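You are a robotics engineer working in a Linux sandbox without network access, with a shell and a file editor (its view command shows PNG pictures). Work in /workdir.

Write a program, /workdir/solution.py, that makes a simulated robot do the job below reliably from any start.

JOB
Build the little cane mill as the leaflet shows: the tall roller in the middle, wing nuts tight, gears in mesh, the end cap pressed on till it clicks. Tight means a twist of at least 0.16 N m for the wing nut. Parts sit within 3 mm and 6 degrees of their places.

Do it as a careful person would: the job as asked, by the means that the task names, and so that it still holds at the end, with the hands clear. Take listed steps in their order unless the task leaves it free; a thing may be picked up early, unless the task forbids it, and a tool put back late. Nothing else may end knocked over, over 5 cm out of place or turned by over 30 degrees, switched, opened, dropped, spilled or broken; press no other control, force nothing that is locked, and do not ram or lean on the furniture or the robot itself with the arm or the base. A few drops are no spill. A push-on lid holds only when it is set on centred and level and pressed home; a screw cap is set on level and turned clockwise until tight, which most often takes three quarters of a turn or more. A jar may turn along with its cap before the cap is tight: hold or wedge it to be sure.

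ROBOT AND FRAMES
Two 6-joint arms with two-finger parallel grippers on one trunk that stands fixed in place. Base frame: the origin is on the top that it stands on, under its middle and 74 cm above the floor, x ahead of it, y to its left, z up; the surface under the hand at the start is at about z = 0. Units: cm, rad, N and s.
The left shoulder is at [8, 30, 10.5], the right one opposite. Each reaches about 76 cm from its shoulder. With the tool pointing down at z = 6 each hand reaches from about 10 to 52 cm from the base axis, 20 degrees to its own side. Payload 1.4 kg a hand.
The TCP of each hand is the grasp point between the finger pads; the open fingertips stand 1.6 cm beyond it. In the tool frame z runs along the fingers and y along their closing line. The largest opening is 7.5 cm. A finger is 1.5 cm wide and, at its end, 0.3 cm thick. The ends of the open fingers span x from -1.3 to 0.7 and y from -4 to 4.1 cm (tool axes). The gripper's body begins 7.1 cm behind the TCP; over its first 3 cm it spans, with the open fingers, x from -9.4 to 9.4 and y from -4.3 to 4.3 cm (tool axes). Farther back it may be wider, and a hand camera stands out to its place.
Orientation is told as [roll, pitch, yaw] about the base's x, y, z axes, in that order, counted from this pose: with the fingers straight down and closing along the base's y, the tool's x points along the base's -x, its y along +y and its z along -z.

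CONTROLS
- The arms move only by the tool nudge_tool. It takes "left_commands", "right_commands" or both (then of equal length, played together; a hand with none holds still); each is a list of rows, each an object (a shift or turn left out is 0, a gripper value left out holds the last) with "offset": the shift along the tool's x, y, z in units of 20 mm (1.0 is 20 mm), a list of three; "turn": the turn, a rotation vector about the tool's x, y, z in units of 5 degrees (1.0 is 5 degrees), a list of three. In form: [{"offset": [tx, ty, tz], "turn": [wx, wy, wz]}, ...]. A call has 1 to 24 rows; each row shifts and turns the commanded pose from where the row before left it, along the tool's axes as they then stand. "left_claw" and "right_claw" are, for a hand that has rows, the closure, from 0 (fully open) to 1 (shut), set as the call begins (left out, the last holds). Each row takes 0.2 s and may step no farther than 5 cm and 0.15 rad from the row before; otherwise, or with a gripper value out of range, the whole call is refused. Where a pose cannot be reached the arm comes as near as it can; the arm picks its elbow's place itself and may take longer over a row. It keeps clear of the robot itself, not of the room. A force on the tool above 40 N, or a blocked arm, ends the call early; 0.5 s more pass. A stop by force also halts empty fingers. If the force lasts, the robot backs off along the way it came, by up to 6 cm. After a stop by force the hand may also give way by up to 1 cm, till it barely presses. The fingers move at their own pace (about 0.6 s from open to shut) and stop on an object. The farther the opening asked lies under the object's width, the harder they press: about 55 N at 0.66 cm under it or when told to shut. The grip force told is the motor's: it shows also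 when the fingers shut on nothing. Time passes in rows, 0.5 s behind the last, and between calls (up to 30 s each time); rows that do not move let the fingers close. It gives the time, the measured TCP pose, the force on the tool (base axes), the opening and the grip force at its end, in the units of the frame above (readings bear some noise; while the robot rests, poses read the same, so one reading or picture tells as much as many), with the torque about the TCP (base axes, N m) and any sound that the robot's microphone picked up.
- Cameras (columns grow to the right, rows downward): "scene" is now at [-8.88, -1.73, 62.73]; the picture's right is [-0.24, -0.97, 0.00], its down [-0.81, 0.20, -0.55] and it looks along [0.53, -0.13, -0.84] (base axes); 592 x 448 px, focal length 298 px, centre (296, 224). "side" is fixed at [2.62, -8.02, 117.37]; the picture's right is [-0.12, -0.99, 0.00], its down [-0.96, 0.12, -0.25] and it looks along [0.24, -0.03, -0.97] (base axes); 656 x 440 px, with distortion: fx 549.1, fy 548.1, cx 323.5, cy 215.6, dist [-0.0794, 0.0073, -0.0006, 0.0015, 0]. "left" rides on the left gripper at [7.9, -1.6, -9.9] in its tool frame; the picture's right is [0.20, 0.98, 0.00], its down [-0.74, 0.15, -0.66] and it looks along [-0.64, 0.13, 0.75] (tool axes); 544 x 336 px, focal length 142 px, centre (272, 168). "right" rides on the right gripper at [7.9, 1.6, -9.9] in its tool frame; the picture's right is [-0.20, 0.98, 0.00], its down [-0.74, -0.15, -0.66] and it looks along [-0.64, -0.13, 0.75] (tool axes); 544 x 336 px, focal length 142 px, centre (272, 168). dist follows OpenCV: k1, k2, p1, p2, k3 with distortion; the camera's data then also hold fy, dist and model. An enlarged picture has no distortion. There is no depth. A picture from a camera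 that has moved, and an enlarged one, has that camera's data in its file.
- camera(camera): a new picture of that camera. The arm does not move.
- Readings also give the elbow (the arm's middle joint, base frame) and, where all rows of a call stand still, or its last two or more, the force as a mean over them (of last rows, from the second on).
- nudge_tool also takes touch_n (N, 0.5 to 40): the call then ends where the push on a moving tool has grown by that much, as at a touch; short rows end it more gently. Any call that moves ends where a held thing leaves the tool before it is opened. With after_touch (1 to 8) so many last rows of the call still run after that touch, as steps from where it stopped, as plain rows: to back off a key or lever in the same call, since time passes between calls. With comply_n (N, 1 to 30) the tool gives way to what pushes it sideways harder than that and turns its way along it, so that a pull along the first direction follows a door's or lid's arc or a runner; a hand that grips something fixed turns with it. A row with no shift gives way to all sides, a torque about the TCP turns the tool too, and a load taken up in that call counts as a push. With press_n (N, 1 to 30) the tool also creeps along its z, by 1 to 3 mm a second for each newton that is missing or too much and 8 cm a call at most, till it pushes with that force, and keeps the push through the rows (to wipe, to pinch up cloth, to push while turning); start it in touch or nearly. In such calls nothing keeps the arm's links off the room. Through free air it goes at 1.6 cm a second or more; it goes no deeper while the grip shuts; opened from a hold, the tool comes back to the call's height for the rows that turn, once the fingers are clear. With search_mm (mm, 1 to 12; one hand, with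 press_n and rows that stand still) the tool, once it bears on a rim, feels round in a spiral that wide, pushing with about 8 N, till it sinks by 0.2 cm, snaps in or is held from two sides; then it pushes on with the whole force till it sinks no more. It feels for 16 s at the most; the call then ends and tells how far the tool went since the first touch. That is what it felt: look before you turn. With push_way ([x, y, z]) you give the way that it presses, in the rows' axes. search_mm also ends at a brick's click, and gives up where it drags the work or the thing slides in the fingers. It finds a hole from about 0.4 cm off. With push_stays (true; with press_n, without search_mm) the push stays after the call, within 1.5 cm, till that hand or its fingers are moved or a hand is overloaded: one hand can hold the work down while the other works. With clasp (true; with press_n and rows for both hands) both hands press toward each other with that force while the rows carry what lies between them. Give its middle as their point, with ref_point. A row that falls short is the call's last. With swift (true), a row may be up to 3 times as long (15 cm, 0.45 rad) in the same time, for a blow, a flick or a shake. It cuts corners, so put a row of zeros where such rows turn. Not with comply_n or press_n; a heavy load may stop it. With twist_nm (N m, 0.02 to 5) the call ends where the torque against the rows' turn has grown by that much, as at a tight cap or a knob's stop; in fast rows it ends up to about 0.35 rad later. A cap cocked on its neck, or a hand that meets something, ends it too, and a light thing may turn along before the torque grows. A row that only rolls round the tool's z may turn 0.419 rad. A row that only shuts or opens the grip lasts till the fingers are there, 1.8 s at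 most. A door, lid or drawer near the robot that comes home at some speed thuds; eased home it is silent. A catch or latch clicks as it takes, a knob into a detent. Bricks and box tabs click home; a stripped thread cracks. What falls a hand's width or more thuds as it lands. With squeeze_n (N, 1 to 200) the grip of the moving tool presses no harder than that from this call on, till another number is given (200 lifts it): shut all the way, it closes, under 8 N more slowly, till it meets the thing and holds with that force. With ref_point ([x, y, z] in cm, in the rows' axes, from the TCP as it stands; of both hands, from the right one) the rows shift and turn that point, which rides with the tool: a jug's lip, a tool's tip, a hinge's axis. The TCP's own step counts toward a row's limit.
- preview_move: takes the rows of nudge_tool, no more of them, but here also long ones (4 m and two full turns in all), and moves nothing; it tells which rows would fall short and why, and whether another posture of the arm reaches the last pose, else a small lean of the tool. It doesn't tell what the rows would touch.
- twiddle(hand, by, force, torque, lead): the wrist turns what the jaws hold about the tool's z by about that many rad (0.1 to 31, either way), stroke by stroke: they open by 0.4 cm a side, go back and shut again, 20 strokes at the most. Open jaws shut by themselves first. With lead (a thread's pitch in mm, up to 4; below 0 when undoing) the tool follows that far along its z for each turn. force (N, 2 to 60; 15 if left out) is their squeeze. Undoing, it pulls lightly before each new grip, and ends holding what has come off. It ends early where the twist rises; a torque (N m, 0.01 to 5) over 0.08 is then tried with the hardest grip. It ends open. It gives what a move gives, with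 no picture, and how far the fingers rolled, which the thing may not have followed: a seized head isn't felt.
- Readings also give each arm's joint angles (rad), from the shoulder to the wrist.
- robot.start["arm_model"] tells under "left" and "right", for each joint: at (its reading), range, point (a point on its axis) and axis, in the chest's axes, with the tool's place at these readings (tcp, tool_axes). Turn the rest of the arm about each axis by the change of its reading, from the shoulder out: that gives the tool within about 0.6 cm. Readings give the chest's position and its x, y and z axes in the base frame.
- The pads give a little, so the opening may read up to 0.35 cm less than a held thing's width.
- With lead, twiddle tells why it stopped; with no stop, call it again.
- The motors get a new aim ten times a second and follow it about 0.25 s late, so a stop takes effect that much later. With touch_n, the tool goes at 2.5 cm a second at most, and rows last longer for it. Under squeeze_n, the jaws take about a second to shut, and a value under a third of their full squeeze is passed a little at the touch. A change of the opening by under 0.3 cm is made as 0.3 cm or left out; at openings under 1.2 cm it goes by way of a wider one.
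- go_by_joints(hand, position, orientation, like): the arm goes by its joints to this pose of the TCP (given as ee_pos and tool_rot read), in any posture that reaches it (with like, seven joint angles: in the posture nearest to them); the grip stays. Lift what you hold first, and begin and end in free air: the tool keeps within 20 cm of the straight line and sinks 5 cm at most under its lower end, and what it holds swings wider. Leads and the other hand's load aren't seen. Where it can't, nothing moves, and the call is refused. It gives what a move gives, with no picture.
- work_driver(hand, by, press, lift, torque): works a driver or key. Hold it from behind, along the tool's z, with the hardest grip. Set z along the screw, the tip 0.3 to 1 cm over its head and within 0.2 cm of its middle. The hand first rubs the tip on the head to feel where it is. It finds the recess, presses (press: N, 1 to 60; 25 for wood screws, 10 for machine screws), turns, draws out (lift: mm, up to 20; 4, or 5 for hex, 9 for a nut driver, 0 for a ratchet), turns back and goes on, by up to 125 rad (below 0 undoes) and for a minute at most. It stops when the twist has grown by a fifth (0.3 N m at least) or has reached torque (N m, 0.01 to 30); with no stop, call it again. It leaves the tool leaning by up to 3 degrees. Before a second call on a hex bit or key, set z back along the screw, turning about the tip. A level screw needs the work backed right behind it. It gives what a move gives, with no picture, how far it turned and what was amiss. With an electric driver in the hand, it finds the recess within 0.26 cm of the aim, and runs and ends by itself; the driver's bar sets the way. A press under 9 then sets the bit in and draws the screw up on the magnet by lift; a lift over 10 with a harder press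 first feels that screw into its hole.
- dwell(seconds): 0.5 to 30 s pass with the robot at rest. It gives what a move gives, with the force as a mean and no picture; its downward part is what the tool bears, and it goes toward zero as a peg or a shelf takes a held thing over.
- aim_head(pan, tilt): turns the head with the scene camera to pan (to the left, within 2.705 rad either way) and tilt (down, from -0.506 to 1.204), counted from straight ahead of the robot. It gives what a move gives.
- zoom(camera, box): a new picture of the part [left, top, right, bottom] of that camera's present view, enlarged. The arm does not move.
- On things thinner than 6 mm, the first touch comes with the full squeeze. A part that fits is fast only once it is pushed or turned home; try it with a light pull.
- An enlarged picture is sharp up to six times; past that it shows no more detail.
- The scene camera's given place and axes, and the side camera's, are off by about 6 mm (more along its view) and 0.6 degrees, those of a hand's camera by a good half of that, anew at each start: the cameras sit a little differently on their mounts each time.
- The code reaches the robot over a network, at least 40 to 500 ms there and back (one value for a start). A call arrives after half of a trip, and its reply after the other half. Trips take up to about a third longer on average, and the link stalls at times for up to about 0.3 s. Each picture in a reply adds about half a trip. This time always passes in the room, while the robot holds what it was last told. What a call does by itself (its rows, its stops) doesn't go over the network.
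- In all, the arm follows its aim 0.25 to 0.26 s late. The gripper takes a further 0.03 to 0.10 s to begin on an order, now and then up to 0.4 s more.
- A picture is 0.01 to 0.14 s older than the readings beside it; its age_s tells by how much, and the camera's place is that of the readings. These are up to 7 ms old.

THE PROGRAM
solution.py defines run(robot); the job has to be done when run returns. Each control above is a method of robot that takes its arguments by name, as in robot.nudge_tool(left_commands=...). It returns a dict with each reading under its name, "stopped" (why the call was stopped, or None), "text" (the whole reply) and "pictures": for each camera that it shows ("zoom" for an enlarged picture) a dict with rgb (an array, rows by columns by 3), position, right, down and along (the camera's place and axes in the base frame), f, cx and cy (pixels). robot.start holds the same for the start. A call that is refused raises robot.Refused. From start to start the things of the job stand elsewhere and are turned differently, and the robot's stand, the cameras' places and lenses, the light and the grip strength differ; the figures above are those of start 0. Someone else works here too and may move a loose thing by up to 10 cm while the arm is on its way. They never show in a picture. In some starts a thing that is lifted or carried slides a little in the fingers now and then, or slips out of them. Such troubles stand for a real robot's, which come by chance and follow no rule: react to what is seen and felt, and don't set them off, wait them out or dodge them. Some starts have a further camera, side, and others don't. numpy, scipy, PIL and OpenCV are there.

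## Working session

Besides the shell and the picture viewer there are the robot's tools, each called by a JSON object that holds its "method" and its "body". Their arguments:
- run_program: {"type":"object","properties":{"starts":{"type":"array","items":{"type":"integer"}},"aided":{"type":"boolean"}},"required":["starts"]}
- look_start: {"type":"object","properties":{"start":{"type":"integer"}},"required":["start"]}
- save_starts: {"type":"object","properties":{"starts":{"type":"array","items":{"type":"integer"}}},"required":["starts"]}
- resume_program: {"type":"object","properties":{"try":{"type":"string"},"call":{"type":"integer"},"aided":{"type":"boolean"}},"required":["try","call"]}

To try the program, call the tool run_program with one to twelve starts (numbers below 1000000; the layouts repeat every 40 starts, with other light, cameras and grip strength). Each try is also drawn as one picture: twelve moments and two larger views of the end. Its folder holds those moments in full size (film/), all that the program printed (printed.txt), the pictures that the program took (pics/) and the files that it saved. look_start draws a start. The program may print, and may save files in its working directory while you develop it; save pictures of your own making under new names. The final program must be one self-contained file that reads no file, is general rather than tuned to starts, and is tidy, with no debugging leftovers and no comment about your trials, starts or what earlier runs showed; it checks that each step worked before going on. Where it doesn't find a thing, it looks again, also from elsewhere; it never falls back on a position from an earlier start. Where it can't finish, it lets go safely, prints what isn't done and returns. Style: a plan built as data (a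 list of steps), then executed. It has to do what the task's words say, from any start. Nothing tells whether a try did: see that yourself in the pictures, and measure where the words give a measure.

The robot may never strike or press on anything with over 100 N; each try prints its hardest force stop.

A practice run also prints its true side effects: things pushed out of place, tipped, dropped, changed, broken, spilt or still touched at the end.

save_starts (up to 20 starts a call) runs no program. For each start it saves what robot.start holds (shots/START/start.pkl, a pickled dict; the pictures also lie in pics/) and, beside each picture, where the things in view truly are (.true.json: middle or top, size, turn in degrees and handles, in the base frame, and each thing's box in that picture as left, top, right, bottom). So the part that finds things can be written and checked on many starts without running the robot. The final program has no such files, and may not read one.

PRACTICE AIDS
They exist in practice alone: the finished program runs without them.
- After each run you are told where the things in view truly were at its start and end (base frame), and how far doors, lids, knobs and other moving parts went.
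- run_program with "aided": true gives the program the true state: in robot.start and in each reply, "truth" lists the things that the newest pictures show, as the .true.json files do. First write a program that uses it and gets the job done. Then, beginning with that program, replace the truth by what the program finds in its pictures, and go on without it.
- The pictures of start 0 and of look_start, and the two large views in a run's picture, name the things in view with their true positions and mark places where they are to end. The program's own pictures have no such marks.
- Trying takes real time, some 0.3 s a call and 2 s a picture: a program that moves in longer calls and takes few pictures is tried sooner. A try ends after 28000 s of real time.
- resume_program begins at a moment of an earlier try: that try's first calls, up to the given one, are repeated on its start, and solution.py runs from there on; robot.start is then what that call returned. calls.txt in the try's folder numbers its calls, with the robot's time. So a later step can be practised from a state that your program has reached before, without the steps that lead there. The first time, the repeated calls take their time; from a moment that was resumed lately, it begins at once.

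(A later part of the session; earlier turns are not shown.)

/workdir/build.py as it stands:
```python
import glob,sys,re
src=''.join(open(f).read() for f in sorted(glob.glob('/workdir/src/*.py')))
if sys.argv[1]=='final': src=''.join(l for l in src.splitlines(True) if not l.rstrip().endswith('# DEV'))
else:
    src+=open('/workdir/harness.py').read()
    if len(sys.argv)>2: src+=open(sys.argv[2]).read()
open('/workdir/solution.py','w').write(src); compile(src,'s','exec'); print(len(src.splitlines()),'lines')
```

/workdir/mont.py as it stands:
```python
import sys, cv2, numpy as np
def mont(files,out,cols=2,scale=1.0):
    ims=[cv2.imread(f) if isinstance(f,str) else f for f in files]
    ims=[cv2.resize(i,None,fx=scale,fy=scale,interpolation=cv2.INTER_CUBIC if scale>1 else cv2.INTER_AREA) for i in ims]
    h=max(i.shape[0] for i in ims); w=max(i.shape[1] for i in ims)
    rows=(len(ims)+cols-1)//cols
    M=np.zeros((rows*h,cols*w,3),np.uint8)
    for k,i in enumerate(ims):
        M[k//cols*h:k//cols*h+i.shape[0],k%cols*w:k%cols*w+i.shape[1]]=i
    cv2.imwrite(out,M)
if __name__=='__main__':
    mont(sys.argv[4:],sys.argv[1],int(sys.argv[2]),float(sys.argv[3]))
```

{"method": "run_program", "body": {"starts": [9,20]}}

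```text
start 9: the program ran to its end; ended at 218 s after 126 calls; force stops 0; side effects: none; picture: runs/012_start9/film.png
truly, at the start (base frame, cm): bronze bush middle [34.8, 29.7, 2.4], turned -54.0 degrees; side roller middle [48.4, 31.6, 7.1], turned 162.0 degrees; iron gear middle [49.6, -32.6, 2.4], turned 169.0 degrees; bronze bush middle [22.3, 9.4, 2.4], turned 118.0 degrees; king roller middle [46.5, 8.0, 8.9], turned -90.0 degrees; iron gear middle [46.5, -41.0, 2.4], turned -90.0 degrees; bronze bush middle [24.5, 23.3, 2.4], turned -9.0 degrees; side roller middle [52.3, 18.6, 7.1], turned -52.0 degrees; iron gear middle [42.2, -55.0, 2.4], turned 140.0 degrees; spacer tube middle [27.0, 16.0, 5.0], turned -90.0 degrees; spacer tube middle [27.0, 8.0, 5.0], turned -90.0 degrees; bridge plate middle [47.5, -12.0, 2.5], turned -90.0 degrees; mill crank middle [33.3, -38.1, 4.7], turned 131.0 degrees; wing nut middle [18.1, -24.4, 1.1], turned 159.0 degrees; wing nut middle [21.7, -43.0, 2.3], turned 86.0 degrees; end cap middle [17.2, -44.4, 0.8], turned 114.0 degrees
truly, at the end (base frame, cm): bronze bush middle [32.5, -12.0, 3.5], turned -119.0 degrees; side roller middle [48.4, 31.6, 7.1], turned 162.0 degrees; iron gear middle [49.6, -32.6, 2.4], turned 169.0 degrees; bronze bush middle [24.2, 4.1, 2.4], turned 115.0 degrees; king roller middle [46.5, 8.0, 8.9], turned -90.0 degrees; iron gear middle [46.5, -41.0, 2.4], turned -90.0 degrees; bronze bush middle [24.5, 23.3, 2.4], turned -9.0 degrees; side roller middle [52.3, 18.6, 7.1], turned -52.0 degrees; iron gear middle [42.2, -55.0, 2.4], turned 140.0 degrees; spacer tube middle [27.0, 16.0, 5.0], turned -90.0 degrees; spacer tube middle [27.0, 8.0, 5.0], turned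 -90.0 degrees; bridge plate middle [47.5, -12.0, 2.5], turned -90.0 degrees; mill crank middle [33.3, -38.1, 4.7], turned 131.0 degrees; wing nut middle [18.1, -24.4, 1.1], turned 159.0 degrees; wing nut middle [21.7, -43.0, 2.3], turned 86.0 degrees; end cap middle [17.2, -44.4, 0.8], turned 114.0 degrees

start 20: the program ran to its end; ended at 258 s after 213 calls; force stops 0; side effects: none; picture: runs/012_start20/film.png
truly, at the start (base frame, cm): bronze bush middle [32.7, 28.1, 2.4], turned -125.0 degrees; side roller middle [49.1, 31.4, 7.1], turned -27.0 degrees; iron gear middle [46.1, -37.2, 2.4], turned -40.0 degrees; bronze bush middle [22.7, 15.7, 2.4], turned 103.0 degrees; king roller middle [46.5, 8.0, 8.9], turned -90.0 degrees; iron gear middle [49.1, -50.8, 2.4], turned 175.0 degrees; bronze bush middle [22.8, 24.3, 2.4], turned -6.0 degrees; side roller middle [46.5, 17.0, 7.2], turned -90.0 degrees; iron gear middle [33.9, -55.4, 2.4], turned -62.0 degrees; spacer tube middle [27.0, 16.0, 5.0], turned -90.0 degrees; spacer tube middle [27.0, 8.0, 5.0], turned -90.0 degrees; bridge plate middle [47.5, -12.0, 2.5], turned -90.0 degrees; mill crank middle [32.9, -37.8, 4.7], turned 100.0 degrees; wing nut middle [17.1, -27.1, 1.1], turned -118.0 degrees; wing nut middle [25.2, -57.4, 1.1], turned 36.0 degrees; end cap middle [17.3, -47.3, 0.8], turned 128.0 degrees
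truly, at the end (base frame, cm): bronze bush middle [41.9, -14.3, 4.1], turned 89.0 degrees; side roller middle [50.6, 31.0, 7.1], turned -26.0 degrees; iron gear middle [48.9, -37.6, 2.4], turned -39.0 degrees; bronze bush middle [40.9, -19.0, 3.5], turned 91.0 degrees; king roller middle [48.4, 7.6, 8.9], turned -89.0 degrees; iron gear middle [52.1, -51.2, 2.4], turned 176.0 degrees; bronze bush middle [32.6, -7.0, 2.4], turned -81.0 degrees; side roller middle [48.3, 16.6, 7.2], turned -89.0 degrees; iron gear middle [37.0, -56.1, 2.4], turned -61.0 degrees; spacer tube middle [28.8, 15.2, 5.0], turned -89.0 degrees; spacer tube middle [28.9, 7.2, 5.0], turned -89.0 degrees; bridge plate middle [49.8, -12.4, 2.5], turned -89.0 degrees; mill crank middle [35.7, -38.5, 4.7], turned 101.0 degrees; wing nut middle [17.1, -27.1, 1.1], turned -118.0 degrees; wing nut middle [25.4, -57.7, 1.1], turned 19.0 degrees; end cap middle [17.3, -47.3, 0.8], turned 128.0 degrees
```

```bash
cd /workdir && cut -c1-210 runs/012_start9/log.txt | tail -n +17; tail -12 runs/012_start9/moves.txt | cut -c1-260; head -5 runs/012_start9/calls.txt | cut -c1-200;  tail -2 runs/012_start9/calls.txt | cut -c1-100
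```

```text
  51   92 CK surveyed
  55   98 cal left 0.63 [450, 293] [-0.87  0.7  -0.2 ] 2.81
  57  101 cal left 0.65 [450, 264] [0.64 0.54 1.09] 1.09
  59  105 cal left 0.66 [450, 378] [-0.04  0.14 -0.6 ] 0.16
  62  111 cal left 0.75 [450, 225] [ 0.09 -0.38  0.14] 0.68
  65  116 cal left 0.59 [450, 450] [0.03 0.09 0.14] 0.42
  67  120 cal left 0.60 [450, 162] [ 0.19  0.16 -0.17] 0.51
  67  120 errors [ 0.44  1.21  0.5   0.38 -1.54  0.07  0.18  0.34  0.58  0.07  0.72 -1.15 -1.93  0.52 -0.95  0.21 -1.33 -0.67  0.45  0.18  0.01]
  72  129 cal right 0.61 [450, 312] [-0.81  0.82 -0.02] 3.53
  74  132 cal right 0.68 [450, 230] [-0.9  -1.98 -0.48] 1.74
  76  136 cal right 0.58 [450, 450] [ 0.31 -0.12  0.05] 0.47
  79  140 cal right 0.67 [450, 284] [-0.61  0.33 -0.18] 0.54
  83  148 cal right 0.66 [450, 225] [-0.06  0.05 -0.25] 0.41
  86  153 cal right 0.68 [450, 450] [ 0.01 -0.11  0.05] 0.22
  86  153 errors [-1.84  0.52 -0.57 -0.33 -1.73 -0.05 -0.12  0.22  0.18 -1.56 -0.35 -0.36 -0.06  2.6  -0.63 -0.26  0.75  0.61  0.35 -0.07 -0.09]
  86  153 CK step middle bush
  86  154 route middle bush left 1.7 [ 2.33 41.7   1.08] w 2.8 lean 20 [0.   0.49 2.89]
  93  164 sight bush [0.65 0.57 0.56] [349, 265, 54] part [-0.02 -0.    0.01] tool [ 0.29 -0.36 -0.06]
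  96  166 at grip None [ 0.01 -0.    0.01] open 4.60/4.60 [-0.2, 0.3, 1.3]
  97  168 gripped 2.66 of 2.80 59.2 [0.8, 0.4, 0.6]
  98  171 lifted [-0.2, 0.4, -2.0] 2.66
 101  173 held bush [0.65 0.55 0.56] [272, 179, 74] all 0.60 grip [ 0.12  0.01 -0.07] 0.2 tool [-0.03  0.06  0.02] 0.1 sd [0.08 0.07 0.14]
 102  179 CK over middle bush
 106  183 held bush [0.59 0.53 0.46 0.  ] [271, 271, 105, 0] all 0.60 grip [-0.01  0.    0.02] 0.1 tool [ 0.01 -0.1   0.03] 0.8 sd [0.01 0.01 0.02]
 106  183   off [ 0.03 -0.08  1.  ] [-0.55 -0.62 -0.  ]
 108  185   settled [ 0.02 -0.01  0.04]
 112  188 held bush [0.63 0.59 0.49 0.  ] [272, 272, 109, 0] all 0.61 grip [ 0.01 -0.   -0.01] 0.1 tool [-0.   -0.08 -0.03] 0.1 sd [0.01 0.01 0.02]
 112  188   off [-0.02 -0.07  0.33] [-0.09 -0.03 -0.  ]
 116  193   settled [-0.01 -0.09  0.16]
 117  194 lowered stopped in row 3 (left hand): the force on the tool changed by as much as was asked; the commanded pose now lies on the row's line, as far along as the tool got [-0.03 -0.03  1.5 ] [-0.9, 3.5,
 119  196 CK step right bush
 119  197 route right bush right 1.8 [-10.15  21.4    1.01] w 2.8 lean 10 [0.   0.31 2.96]
 126  211 sight bush [0.04 0.03 0.  ] [331, 88, 0] part [ 0.02  0.   -0.01] tool [-0.05  0.06  0.08]
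 126  211 Traceback (most recent call last):
  File "solution.py", line 2101, in run
    try: experiment(robot)
         ~~~~~~~~~~^^^^^^^
  File "solution.py", line 2104, in experiment
    def experiment(robot): _run(robot)
                           ~~~~^^^^^^^
  File "solution.py", line 2050, in run
    builder.build()
    ~~~~~~~~~~~~~^^
  File "solution.py", line 2044, in build
    getattr(self, step.skill)(step)
    ~~~~~~~~~~~~~~~~~~~~~~~~~^^^^^^
  File "solution.py", line 2031, in slip_on
    arm, spot, seat = self.fetch(step)
                      ~~~~~~~~~~^^^^^^
  File "solution.py", line 2013, in fetch
    self.pick_up(route)
    ~~~~~~~~~~~~^^^^^^^
  File "solution.py", line 1925, in pick_up
    self.sight_loose(arm, part)
    ~~~~~~~~~~~~~~~~^^^^^^^^^^^
  File "solution.py", line 1873, in sight_loose
    raise Trouble(f"the {kind.name} is no longer where it was")
<run_path>.Trouble: the bush is no longer where it was

 126  211 END
108 nudge_tool {'left_commands': 1} |  {}
113 nudge_tool {'left_commands': 1} |  {}
114 nudge_tool {'left_commands': 1} |  {}
115 nudge_tool {'left_commands': 1} |  {}
116 nudge_tool {'left_commands': 1} |  {}
117 nudge_tool {'left_commands': 7, 'touch_n': 7.0} |  {}
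118 nudge_tool {'left_commands': 1, 'left_claw': 0.3866666666666667} |  {}
119 nudge_tool {'left_commands': 4} |  {}
120 nudge_tool {'left_commands': 24} |  {}
121 nudge_tool {'left_commands': 9} |  {}
122 nudge_tool {'right_commands': 24, 'right_claw': 0.3866666666666667} |  {}
123 nudge_tool {'right_commands': 15, 'right_claw': 0.3866666666666667} |  {}
1 1.5 s nudge_tool
2 5.8 s nudge_tool
3 7.4 s nudge_tool
4 12.6 s nudge_tool
5 12.9 s zoom
125 217.7 s zoom
126 218.1 s zoom
```

```bash
cd /workdir && cut -c1-210 runs/012_start20/log.txt | tail -n +32 | head -64
```

```text
  90  142 errors [ 2.45 -0.19 -0.57  0.06 -0.97  0.08  0.19  0.16  0.3   2.03  0.3   2.13  0.44  1.71 -0.81 -0.4  -0.01  0.18  0.29 -0.07  0.08]
  90  142 CK step middle bush
  90  143 route middle bush left 1.7 [ 0.19 40.06  1.16] w 2.8 lean 20 [0.   0.49 2.89]
  97  153 sight bush [0.64 0.65 0.  ] [352, 255, 0] part [-0.02  0.    0.01] tool [ 0.2  -0.12  0.01]
 103  156 at grip None [-0.12  0.    0.05] open 4.61/4.60 [0.4, 0.6, 0.5]
 104  158 gripped 2.67 of 2.80 51.8 [-1.2, 0.0, 0.3]
 105  160 lifted [0.2, 1.2, -2.9] 2.67
 108  162 held bush [0.62 0.6  0.68] [278, 172, 29] all 0.62 grip [ 0.13  0.01 -0.06] 0.2 tool [0.   0.09 0.07] 0.1 sd [0.08 0.06 0.13]
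 110  168 CK over middle bush
 114  170 held bush [0.55 0.48 0.48 0.  ] [278, 278, 125, 0] all 0.54 grip [ 0.01 -0.01 -0.01] 0.1 tool [ 0.03  0.04 -0.07] 0.8 sd [0.01 0.01 0.02]
 114  170   off [0.01 0.01 0.93] [-0.55 -0.5   0.  ]
 118  173   settled [-0.08 -0.08  0.  ]
 122  176 held bush [0.6  0.53 0.5  0.  ] [279, 279, 113, 0] all 0.56 grip [ 0.02  0.   -0.03] 0.2 tool [-0.07 -0.08 -0.02] 0.2 sd [0.01 0.01 0.02]
 122  176   off [-0.16 -0.09  0.3 ] [-0.   -0.24 -0.  ]
 126  179   settled [-0.02 -0.    0.04]
 130  181 held bush [0.62 0.54 0.5  0.  ] [279, 279, 138, 0] all 0.54 grip [ 0.04 -0.01 -0.05] 0.1 tool [-0.13 -0.03 -0.07] 0.2 sd [0.01 0.01 0.02]
 130  181   off [-0.16  0.1   0.31] [ 0.4  -0.07 -0.  ]
 134  184   settled [ 0.01 -0.1   0.14]
 138  186 held bush [0.6  0.53 0.52 0.  ] [279, 279, 127, 0] all 0.52 grip [-0.03  0.    0.03] 0.1 tool [-0.07 -0.02 -0.11] 0.2 sd [0.01 0.01 0.02]
 138  187   off [-0.06 -0.11  0.31] [-0.32  0.28 -0.  ]
 142  190   settled [ 0.03 -0.02  0.05]
 143  191 lowered stopped in row 2 (left hand): the force on the tool changed by as much as was asked; the commanded pose now lies on the row's line, as far along as the tool got [-0.04  0.05  1.68] [-1.3, 0.6,
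 145  194 CK step right bush
 145  195 route right bush right 1.9 [-9.77 27.7   1.05] w 2.8 lean 30 [0.   0.71 3.05]
 152  206 sight bush [0.67 0.76 0.  ] [357, 5, 0] part [-0.02 -0.01  0.02] tool [-0.01  0.03 -0.15]
 156  209 at grip None [-0.08  0.09 -0.09] open 4.61/4.60 [-1.5, -6.3, -1.2]
 157  211 gripped 2.69 of 2.80 51.8 [-0.2, -5.4, 0.5]
 158  213 lifted [-0.1, -0.2, -1.6] 2.69
 161  214 held bush [0.59 0.54 0.  ] [286, 61, 0] all 0.58 grip [ 0.14 -0.    0.02] 0.2 tool [-0.01 -0.01 -0.01] 0.0 sd [0.12 0.08 0.22]
 164  221 CK over right bush
 168  224 held bush [0.62 0.58 0.54 0.  ] [285, 285, 141, 0] all 0.40 grip [-0.01 -0.    0.02] 0.2 tool [-0.08  0.21  0.03] 0.6 sd [0.01 0.01 0.01]
 168  224   off [0.21 0.04 1.01] [-0.4   0.27 -0.  ]
 172  228   settled [0.03 0.01 0.03]
 176  230 held bush [0.67 0.63 0.6  0.  ] [286, 286, 111, 0] all 0.42 grip [ 0.01  0.   -0.02] 0.1 tool [ 0.07 -0.07 -0.01] 0.1 sd [0.01 0.01 0.01]
 176  230   off [-0.04 -0.04  0.33] [ 0.15 -0.1   0.  ]
 177  235 lowered stopped in row 6 (right hand): the force on the tool changed by as much as was asked; the commanded pose now lies on the row's line, as far along as the tool got [0.01 0.04 0.07] [2.3, -0.1, 3
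 179  243 CK step left bush
 179  243 route left bush left 1.7 [-9.7  36.28  1.11] w 2.8 lean 10 [0.   0.31 2.96]
 185  306 sight bush [0.63 0.63 0.57] [338, 338, 66] part [0.   0.   0.02] tool [ 0.18 -0.1   0.04]
 188  328 at grip None [ 0.02 -0.02  0.03] open 4.57/4.60 [-0.4, 0.1, 1.3]
 189  337 gripped 2.65 of 2.80 52.0 [-2.1, 0.3, 0.3]
 190  348 lifted [-2.4, 0.8, -1.8] 2.65
 193  351 held bush [0.59 0.62 0.82] [264, 188, 17] all 0.61 grip [ 0.05  0.01 -0.04] 0.0 tool [0.   0.   0.01] 0.2 sd [0.07 0.05 0.13]
 195  408 CK over left bush
 199  416 held bush [0.57 0.49 0.5  0.66] [268, 268, 125, 42] all 0.16 grip [ 0.03 -0.01 -0.04] 0.1 tool [-0.08 -0.12 -0.04] 0.6 sd [0.02 0.01 0.03]
 199  416   off [-0.12 -0.    0.8 ] [ 0.12  0.43 -0.  ]
 202  471   settled [ 0.01 -0.03  0.01]
 206  479 held bush [0.57 0.52 0.52 0.73] [266, 266, 130, 41] all 0.18 grip [-0.01  0.01  0.02] 0.2 tool [0.09 0.01 0.03] 0.3 sd [0.02 0.02 0.03]
 206  480   off [ 0.1  -0.09  0.32] [-0.17 -0.14  0.  ]
 210  549   settled [-0.    0.12 -0.12]
 211  584 lowered None [ 0.02 -0.04  0.04] [0.3, -0.3, 0.4]
 213  612 CK step tall roller
 213  614 route tall roller left 0.6 [14.   19.98  7.66] w 4.7 lean 60 [0.   0.37 5.16]
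 213  614 Traceback (most recent call last):
  File "solution.py", line 2101, in run
    try: experiment(robot)
         ~~~~~~~~~~^^^^^^^
  File "solution.py", line 2104, in experiment
    def experiment(robot): _run(robot)
                           ~~~~^^^^^^^
  File "solution.py", line 2050, in run
    builder.build()
    ~~~~~~~~~~~~~^^
  File "solution.py", line 2044, in build
```

```bash
cd /workdir && ls runs/012_start20/dbg | tr '\n' ' '; sed -n '138,190p' runs/012_start20/calls.txt | grep -v zoom | tr '\n' ';'; python3 mont.py tmp/a.png 1 0.6 runs/012_start20/dbg/0142*_held.jpg runs/012_start20/dbg/0138_held.jpg runs/012_start20/dbg/0168_held.jpg runs/012_start20/dbg/0199_held.jpg 2>/dev/null || python3 mont.py tmp/a.png 1 0.7 runs/012_start20/dbg/0138_held.jpg runs/012_start20/dbg/0168_held.jpg runs/012_start20/dbg/0199_held.jpg
```

```text
0057_cal.jpg 0059_cal.jpg 0062_cal.jpg 0065_cal.jpg 0068_cal.jpg 0070_cal.jpg 0075_cal.jpg 0078_cal.jpg 0081_cal.jpg 0084_cal.jpg 0087_cal.jpg 0090_cal.jpg 0097_sight.jpg 0108_held.jpg 0114_held.jpg 0122_held.jpg 0130_held.jpg 0138_held.jpg 0152_sight.jpg 0161_held.jpg 0168_held.jpg 0176_held.jpg 0185_sight.jpg 0193_held.jpg 0199_held.jpg 0206_held.jpg 139 172.9 s nudge_tool;140 173.6 s nudge_tool;141 174.6 s nudge_tool;142 175.4 s nudge_tool;143 176.5 s nudge_tool;144 177.4 s nudge_tool;145 178.8 s nudge_tool;146 184.8 s nudge_tool;147 187.1 s nudge_tool;148 192.6 s nudge_tool;149 197.2 s nudge_tool;153 198.3 s nudge_tool;154 200.1 s nudge_tool;155 200.8 s nudge_tool;156 201.6 s nudge_tool;157 202.5 s nudge_tool;158 204.1 s nudge_tool;162 210.0 s nudge_tool;163 210.8 s nudge_tool;164 211.5 s nudge_tool;169 213.5 s nudge_tool;170 214.3 s nudge_tool;171 215.1 s nudge_tool;172 215.8 s nudge_tool;177 218.7 s nudge_tool;178 219.7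 s nudge_tool;179 221.3 s nudge_tool;180 227.1 s nudge_tool;181 228.6 s nudge_tool;182 232.4 s nudge_tool;186 233.9 s nudge_tool;187 235.5 s nudge_tool;188 236.3 s nudge_tool;189 237.4 s nudge_tool;190 239.0 s nudge_tool;
```

View /workdir/tmp/a.png

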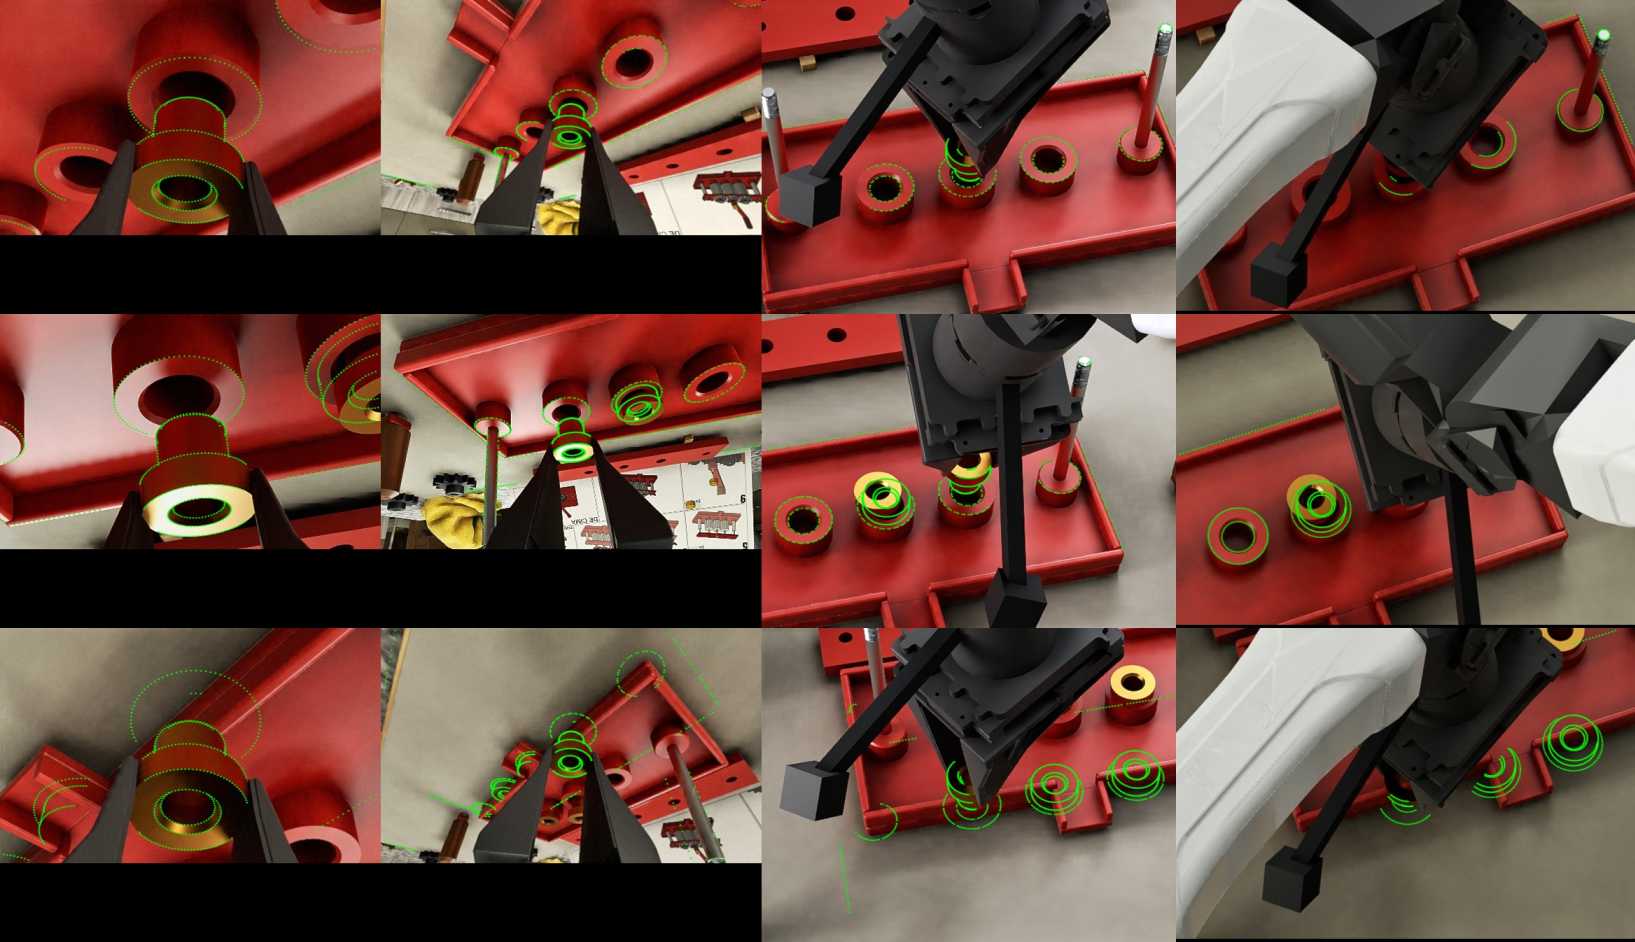

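```bash
cd /workdir && ls runs/012_start20/film runs/012_start20 | tr '\n' ' '; ls runs/012_start20/pics | wc -l; ls runs/012_start20/pics | tail -4;  cat runs/012_start20/printed.txt | head; grep -n -i "fixed\|loose" start0/*.* start0/pics/*.json 2>/dev/null | head -3; sed -n '176,200p' runs/012_start20/moves.txt | head -1; awk '$1>=177 && $1<=196' runs/012_start20/moves.txt | cut -c1-120
```

```text
runs/012_start20: calls.txt ck dbg film film.png log.txt moves.txt pics printed.txt solution.py  runs/012_start20/film: 00_0s.png 01_18s.png 02_33s.png 03_56s.png 04_77s.png 05_99s.png 06_111s.png 07_140s.png 08_167s.png 09_197s.png 10_221s.png 11_258s.png 230
234_zoom.json
234_zoom.png
235_zoom.json
235_zoom.png
177 nudge_tool {'right_commands': 6, 'touch_n': 7.0} |  {}
178 nudge_tool {'right_commands': 1, 'right_claw': 0.3866666666666667} |  {}
179 nudge_tool {'right_commands': 5} |  {}
180 nudge_tool {'right_commands': 24} |  {}
181 nudge_tool {'right_commands': 5} |  {}
182 nudge_tool {'left_commands': 16, 'left_claw': 0.3866666666666667} |  {}
186 nudge_tool {'left_commands': 2} |  {}
187 nudge_tool {'left_commands': 5, 'touch_n': 12} |  {}
188 nudge_tool {'left_commands': 1} |  {}
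189 nudge_tool {'left_commands': 1, 'left_claw': 1.0} |  {}
190 nudge_tool {'left_commands': 5} |  {}
194 nudge_tool {'left_commands': 24} |  {}
195 nudge_tool {'left_commands': 1} |  {}
```

View /workdir/runs/012_start20/film.png

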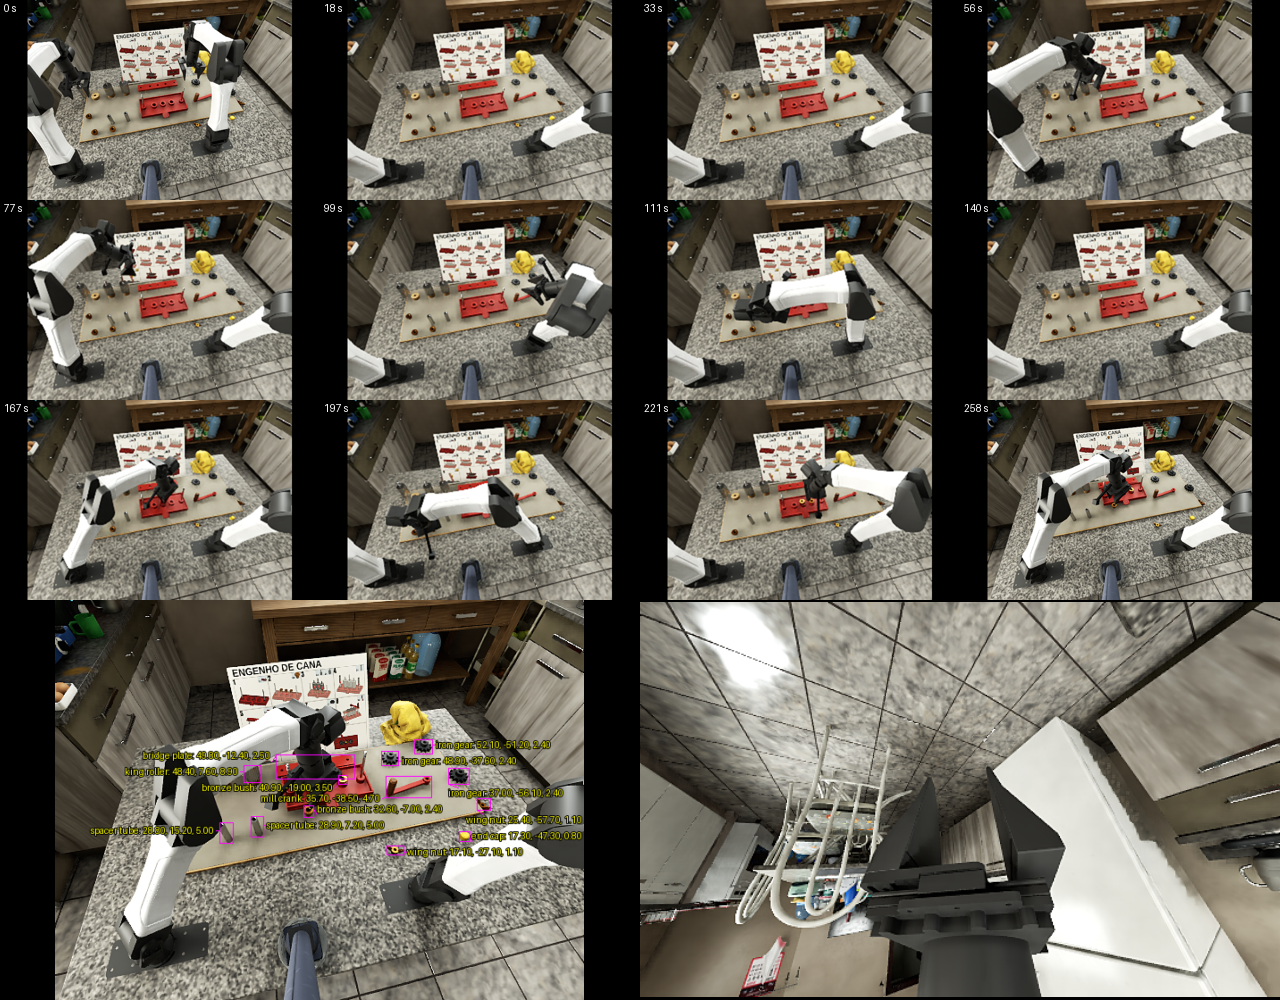

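```bash
cd /workdir && ls && wc -l src/*.py harness.py build.py
```

```text
build.py
dev.py
exp
fake.py
harness.py
lib.py
mont.py
pics
runs
shots
solution.py
src
start0
tmp
truth.py
  175 src/a_geo.py
  156 src/b_shape.py
  250 src/c_fit.py
  271 src/d_kit.py
  239 src/e_arm.py
  134 src/f_world.py
  324 src/g_eyes.py
  175 src/h_plan.py
   47 src/i_steps.py
  215 src/j_hands.py
   64 src/k_build.py
   54 harness.py
    7 build.py
 2111 total
```

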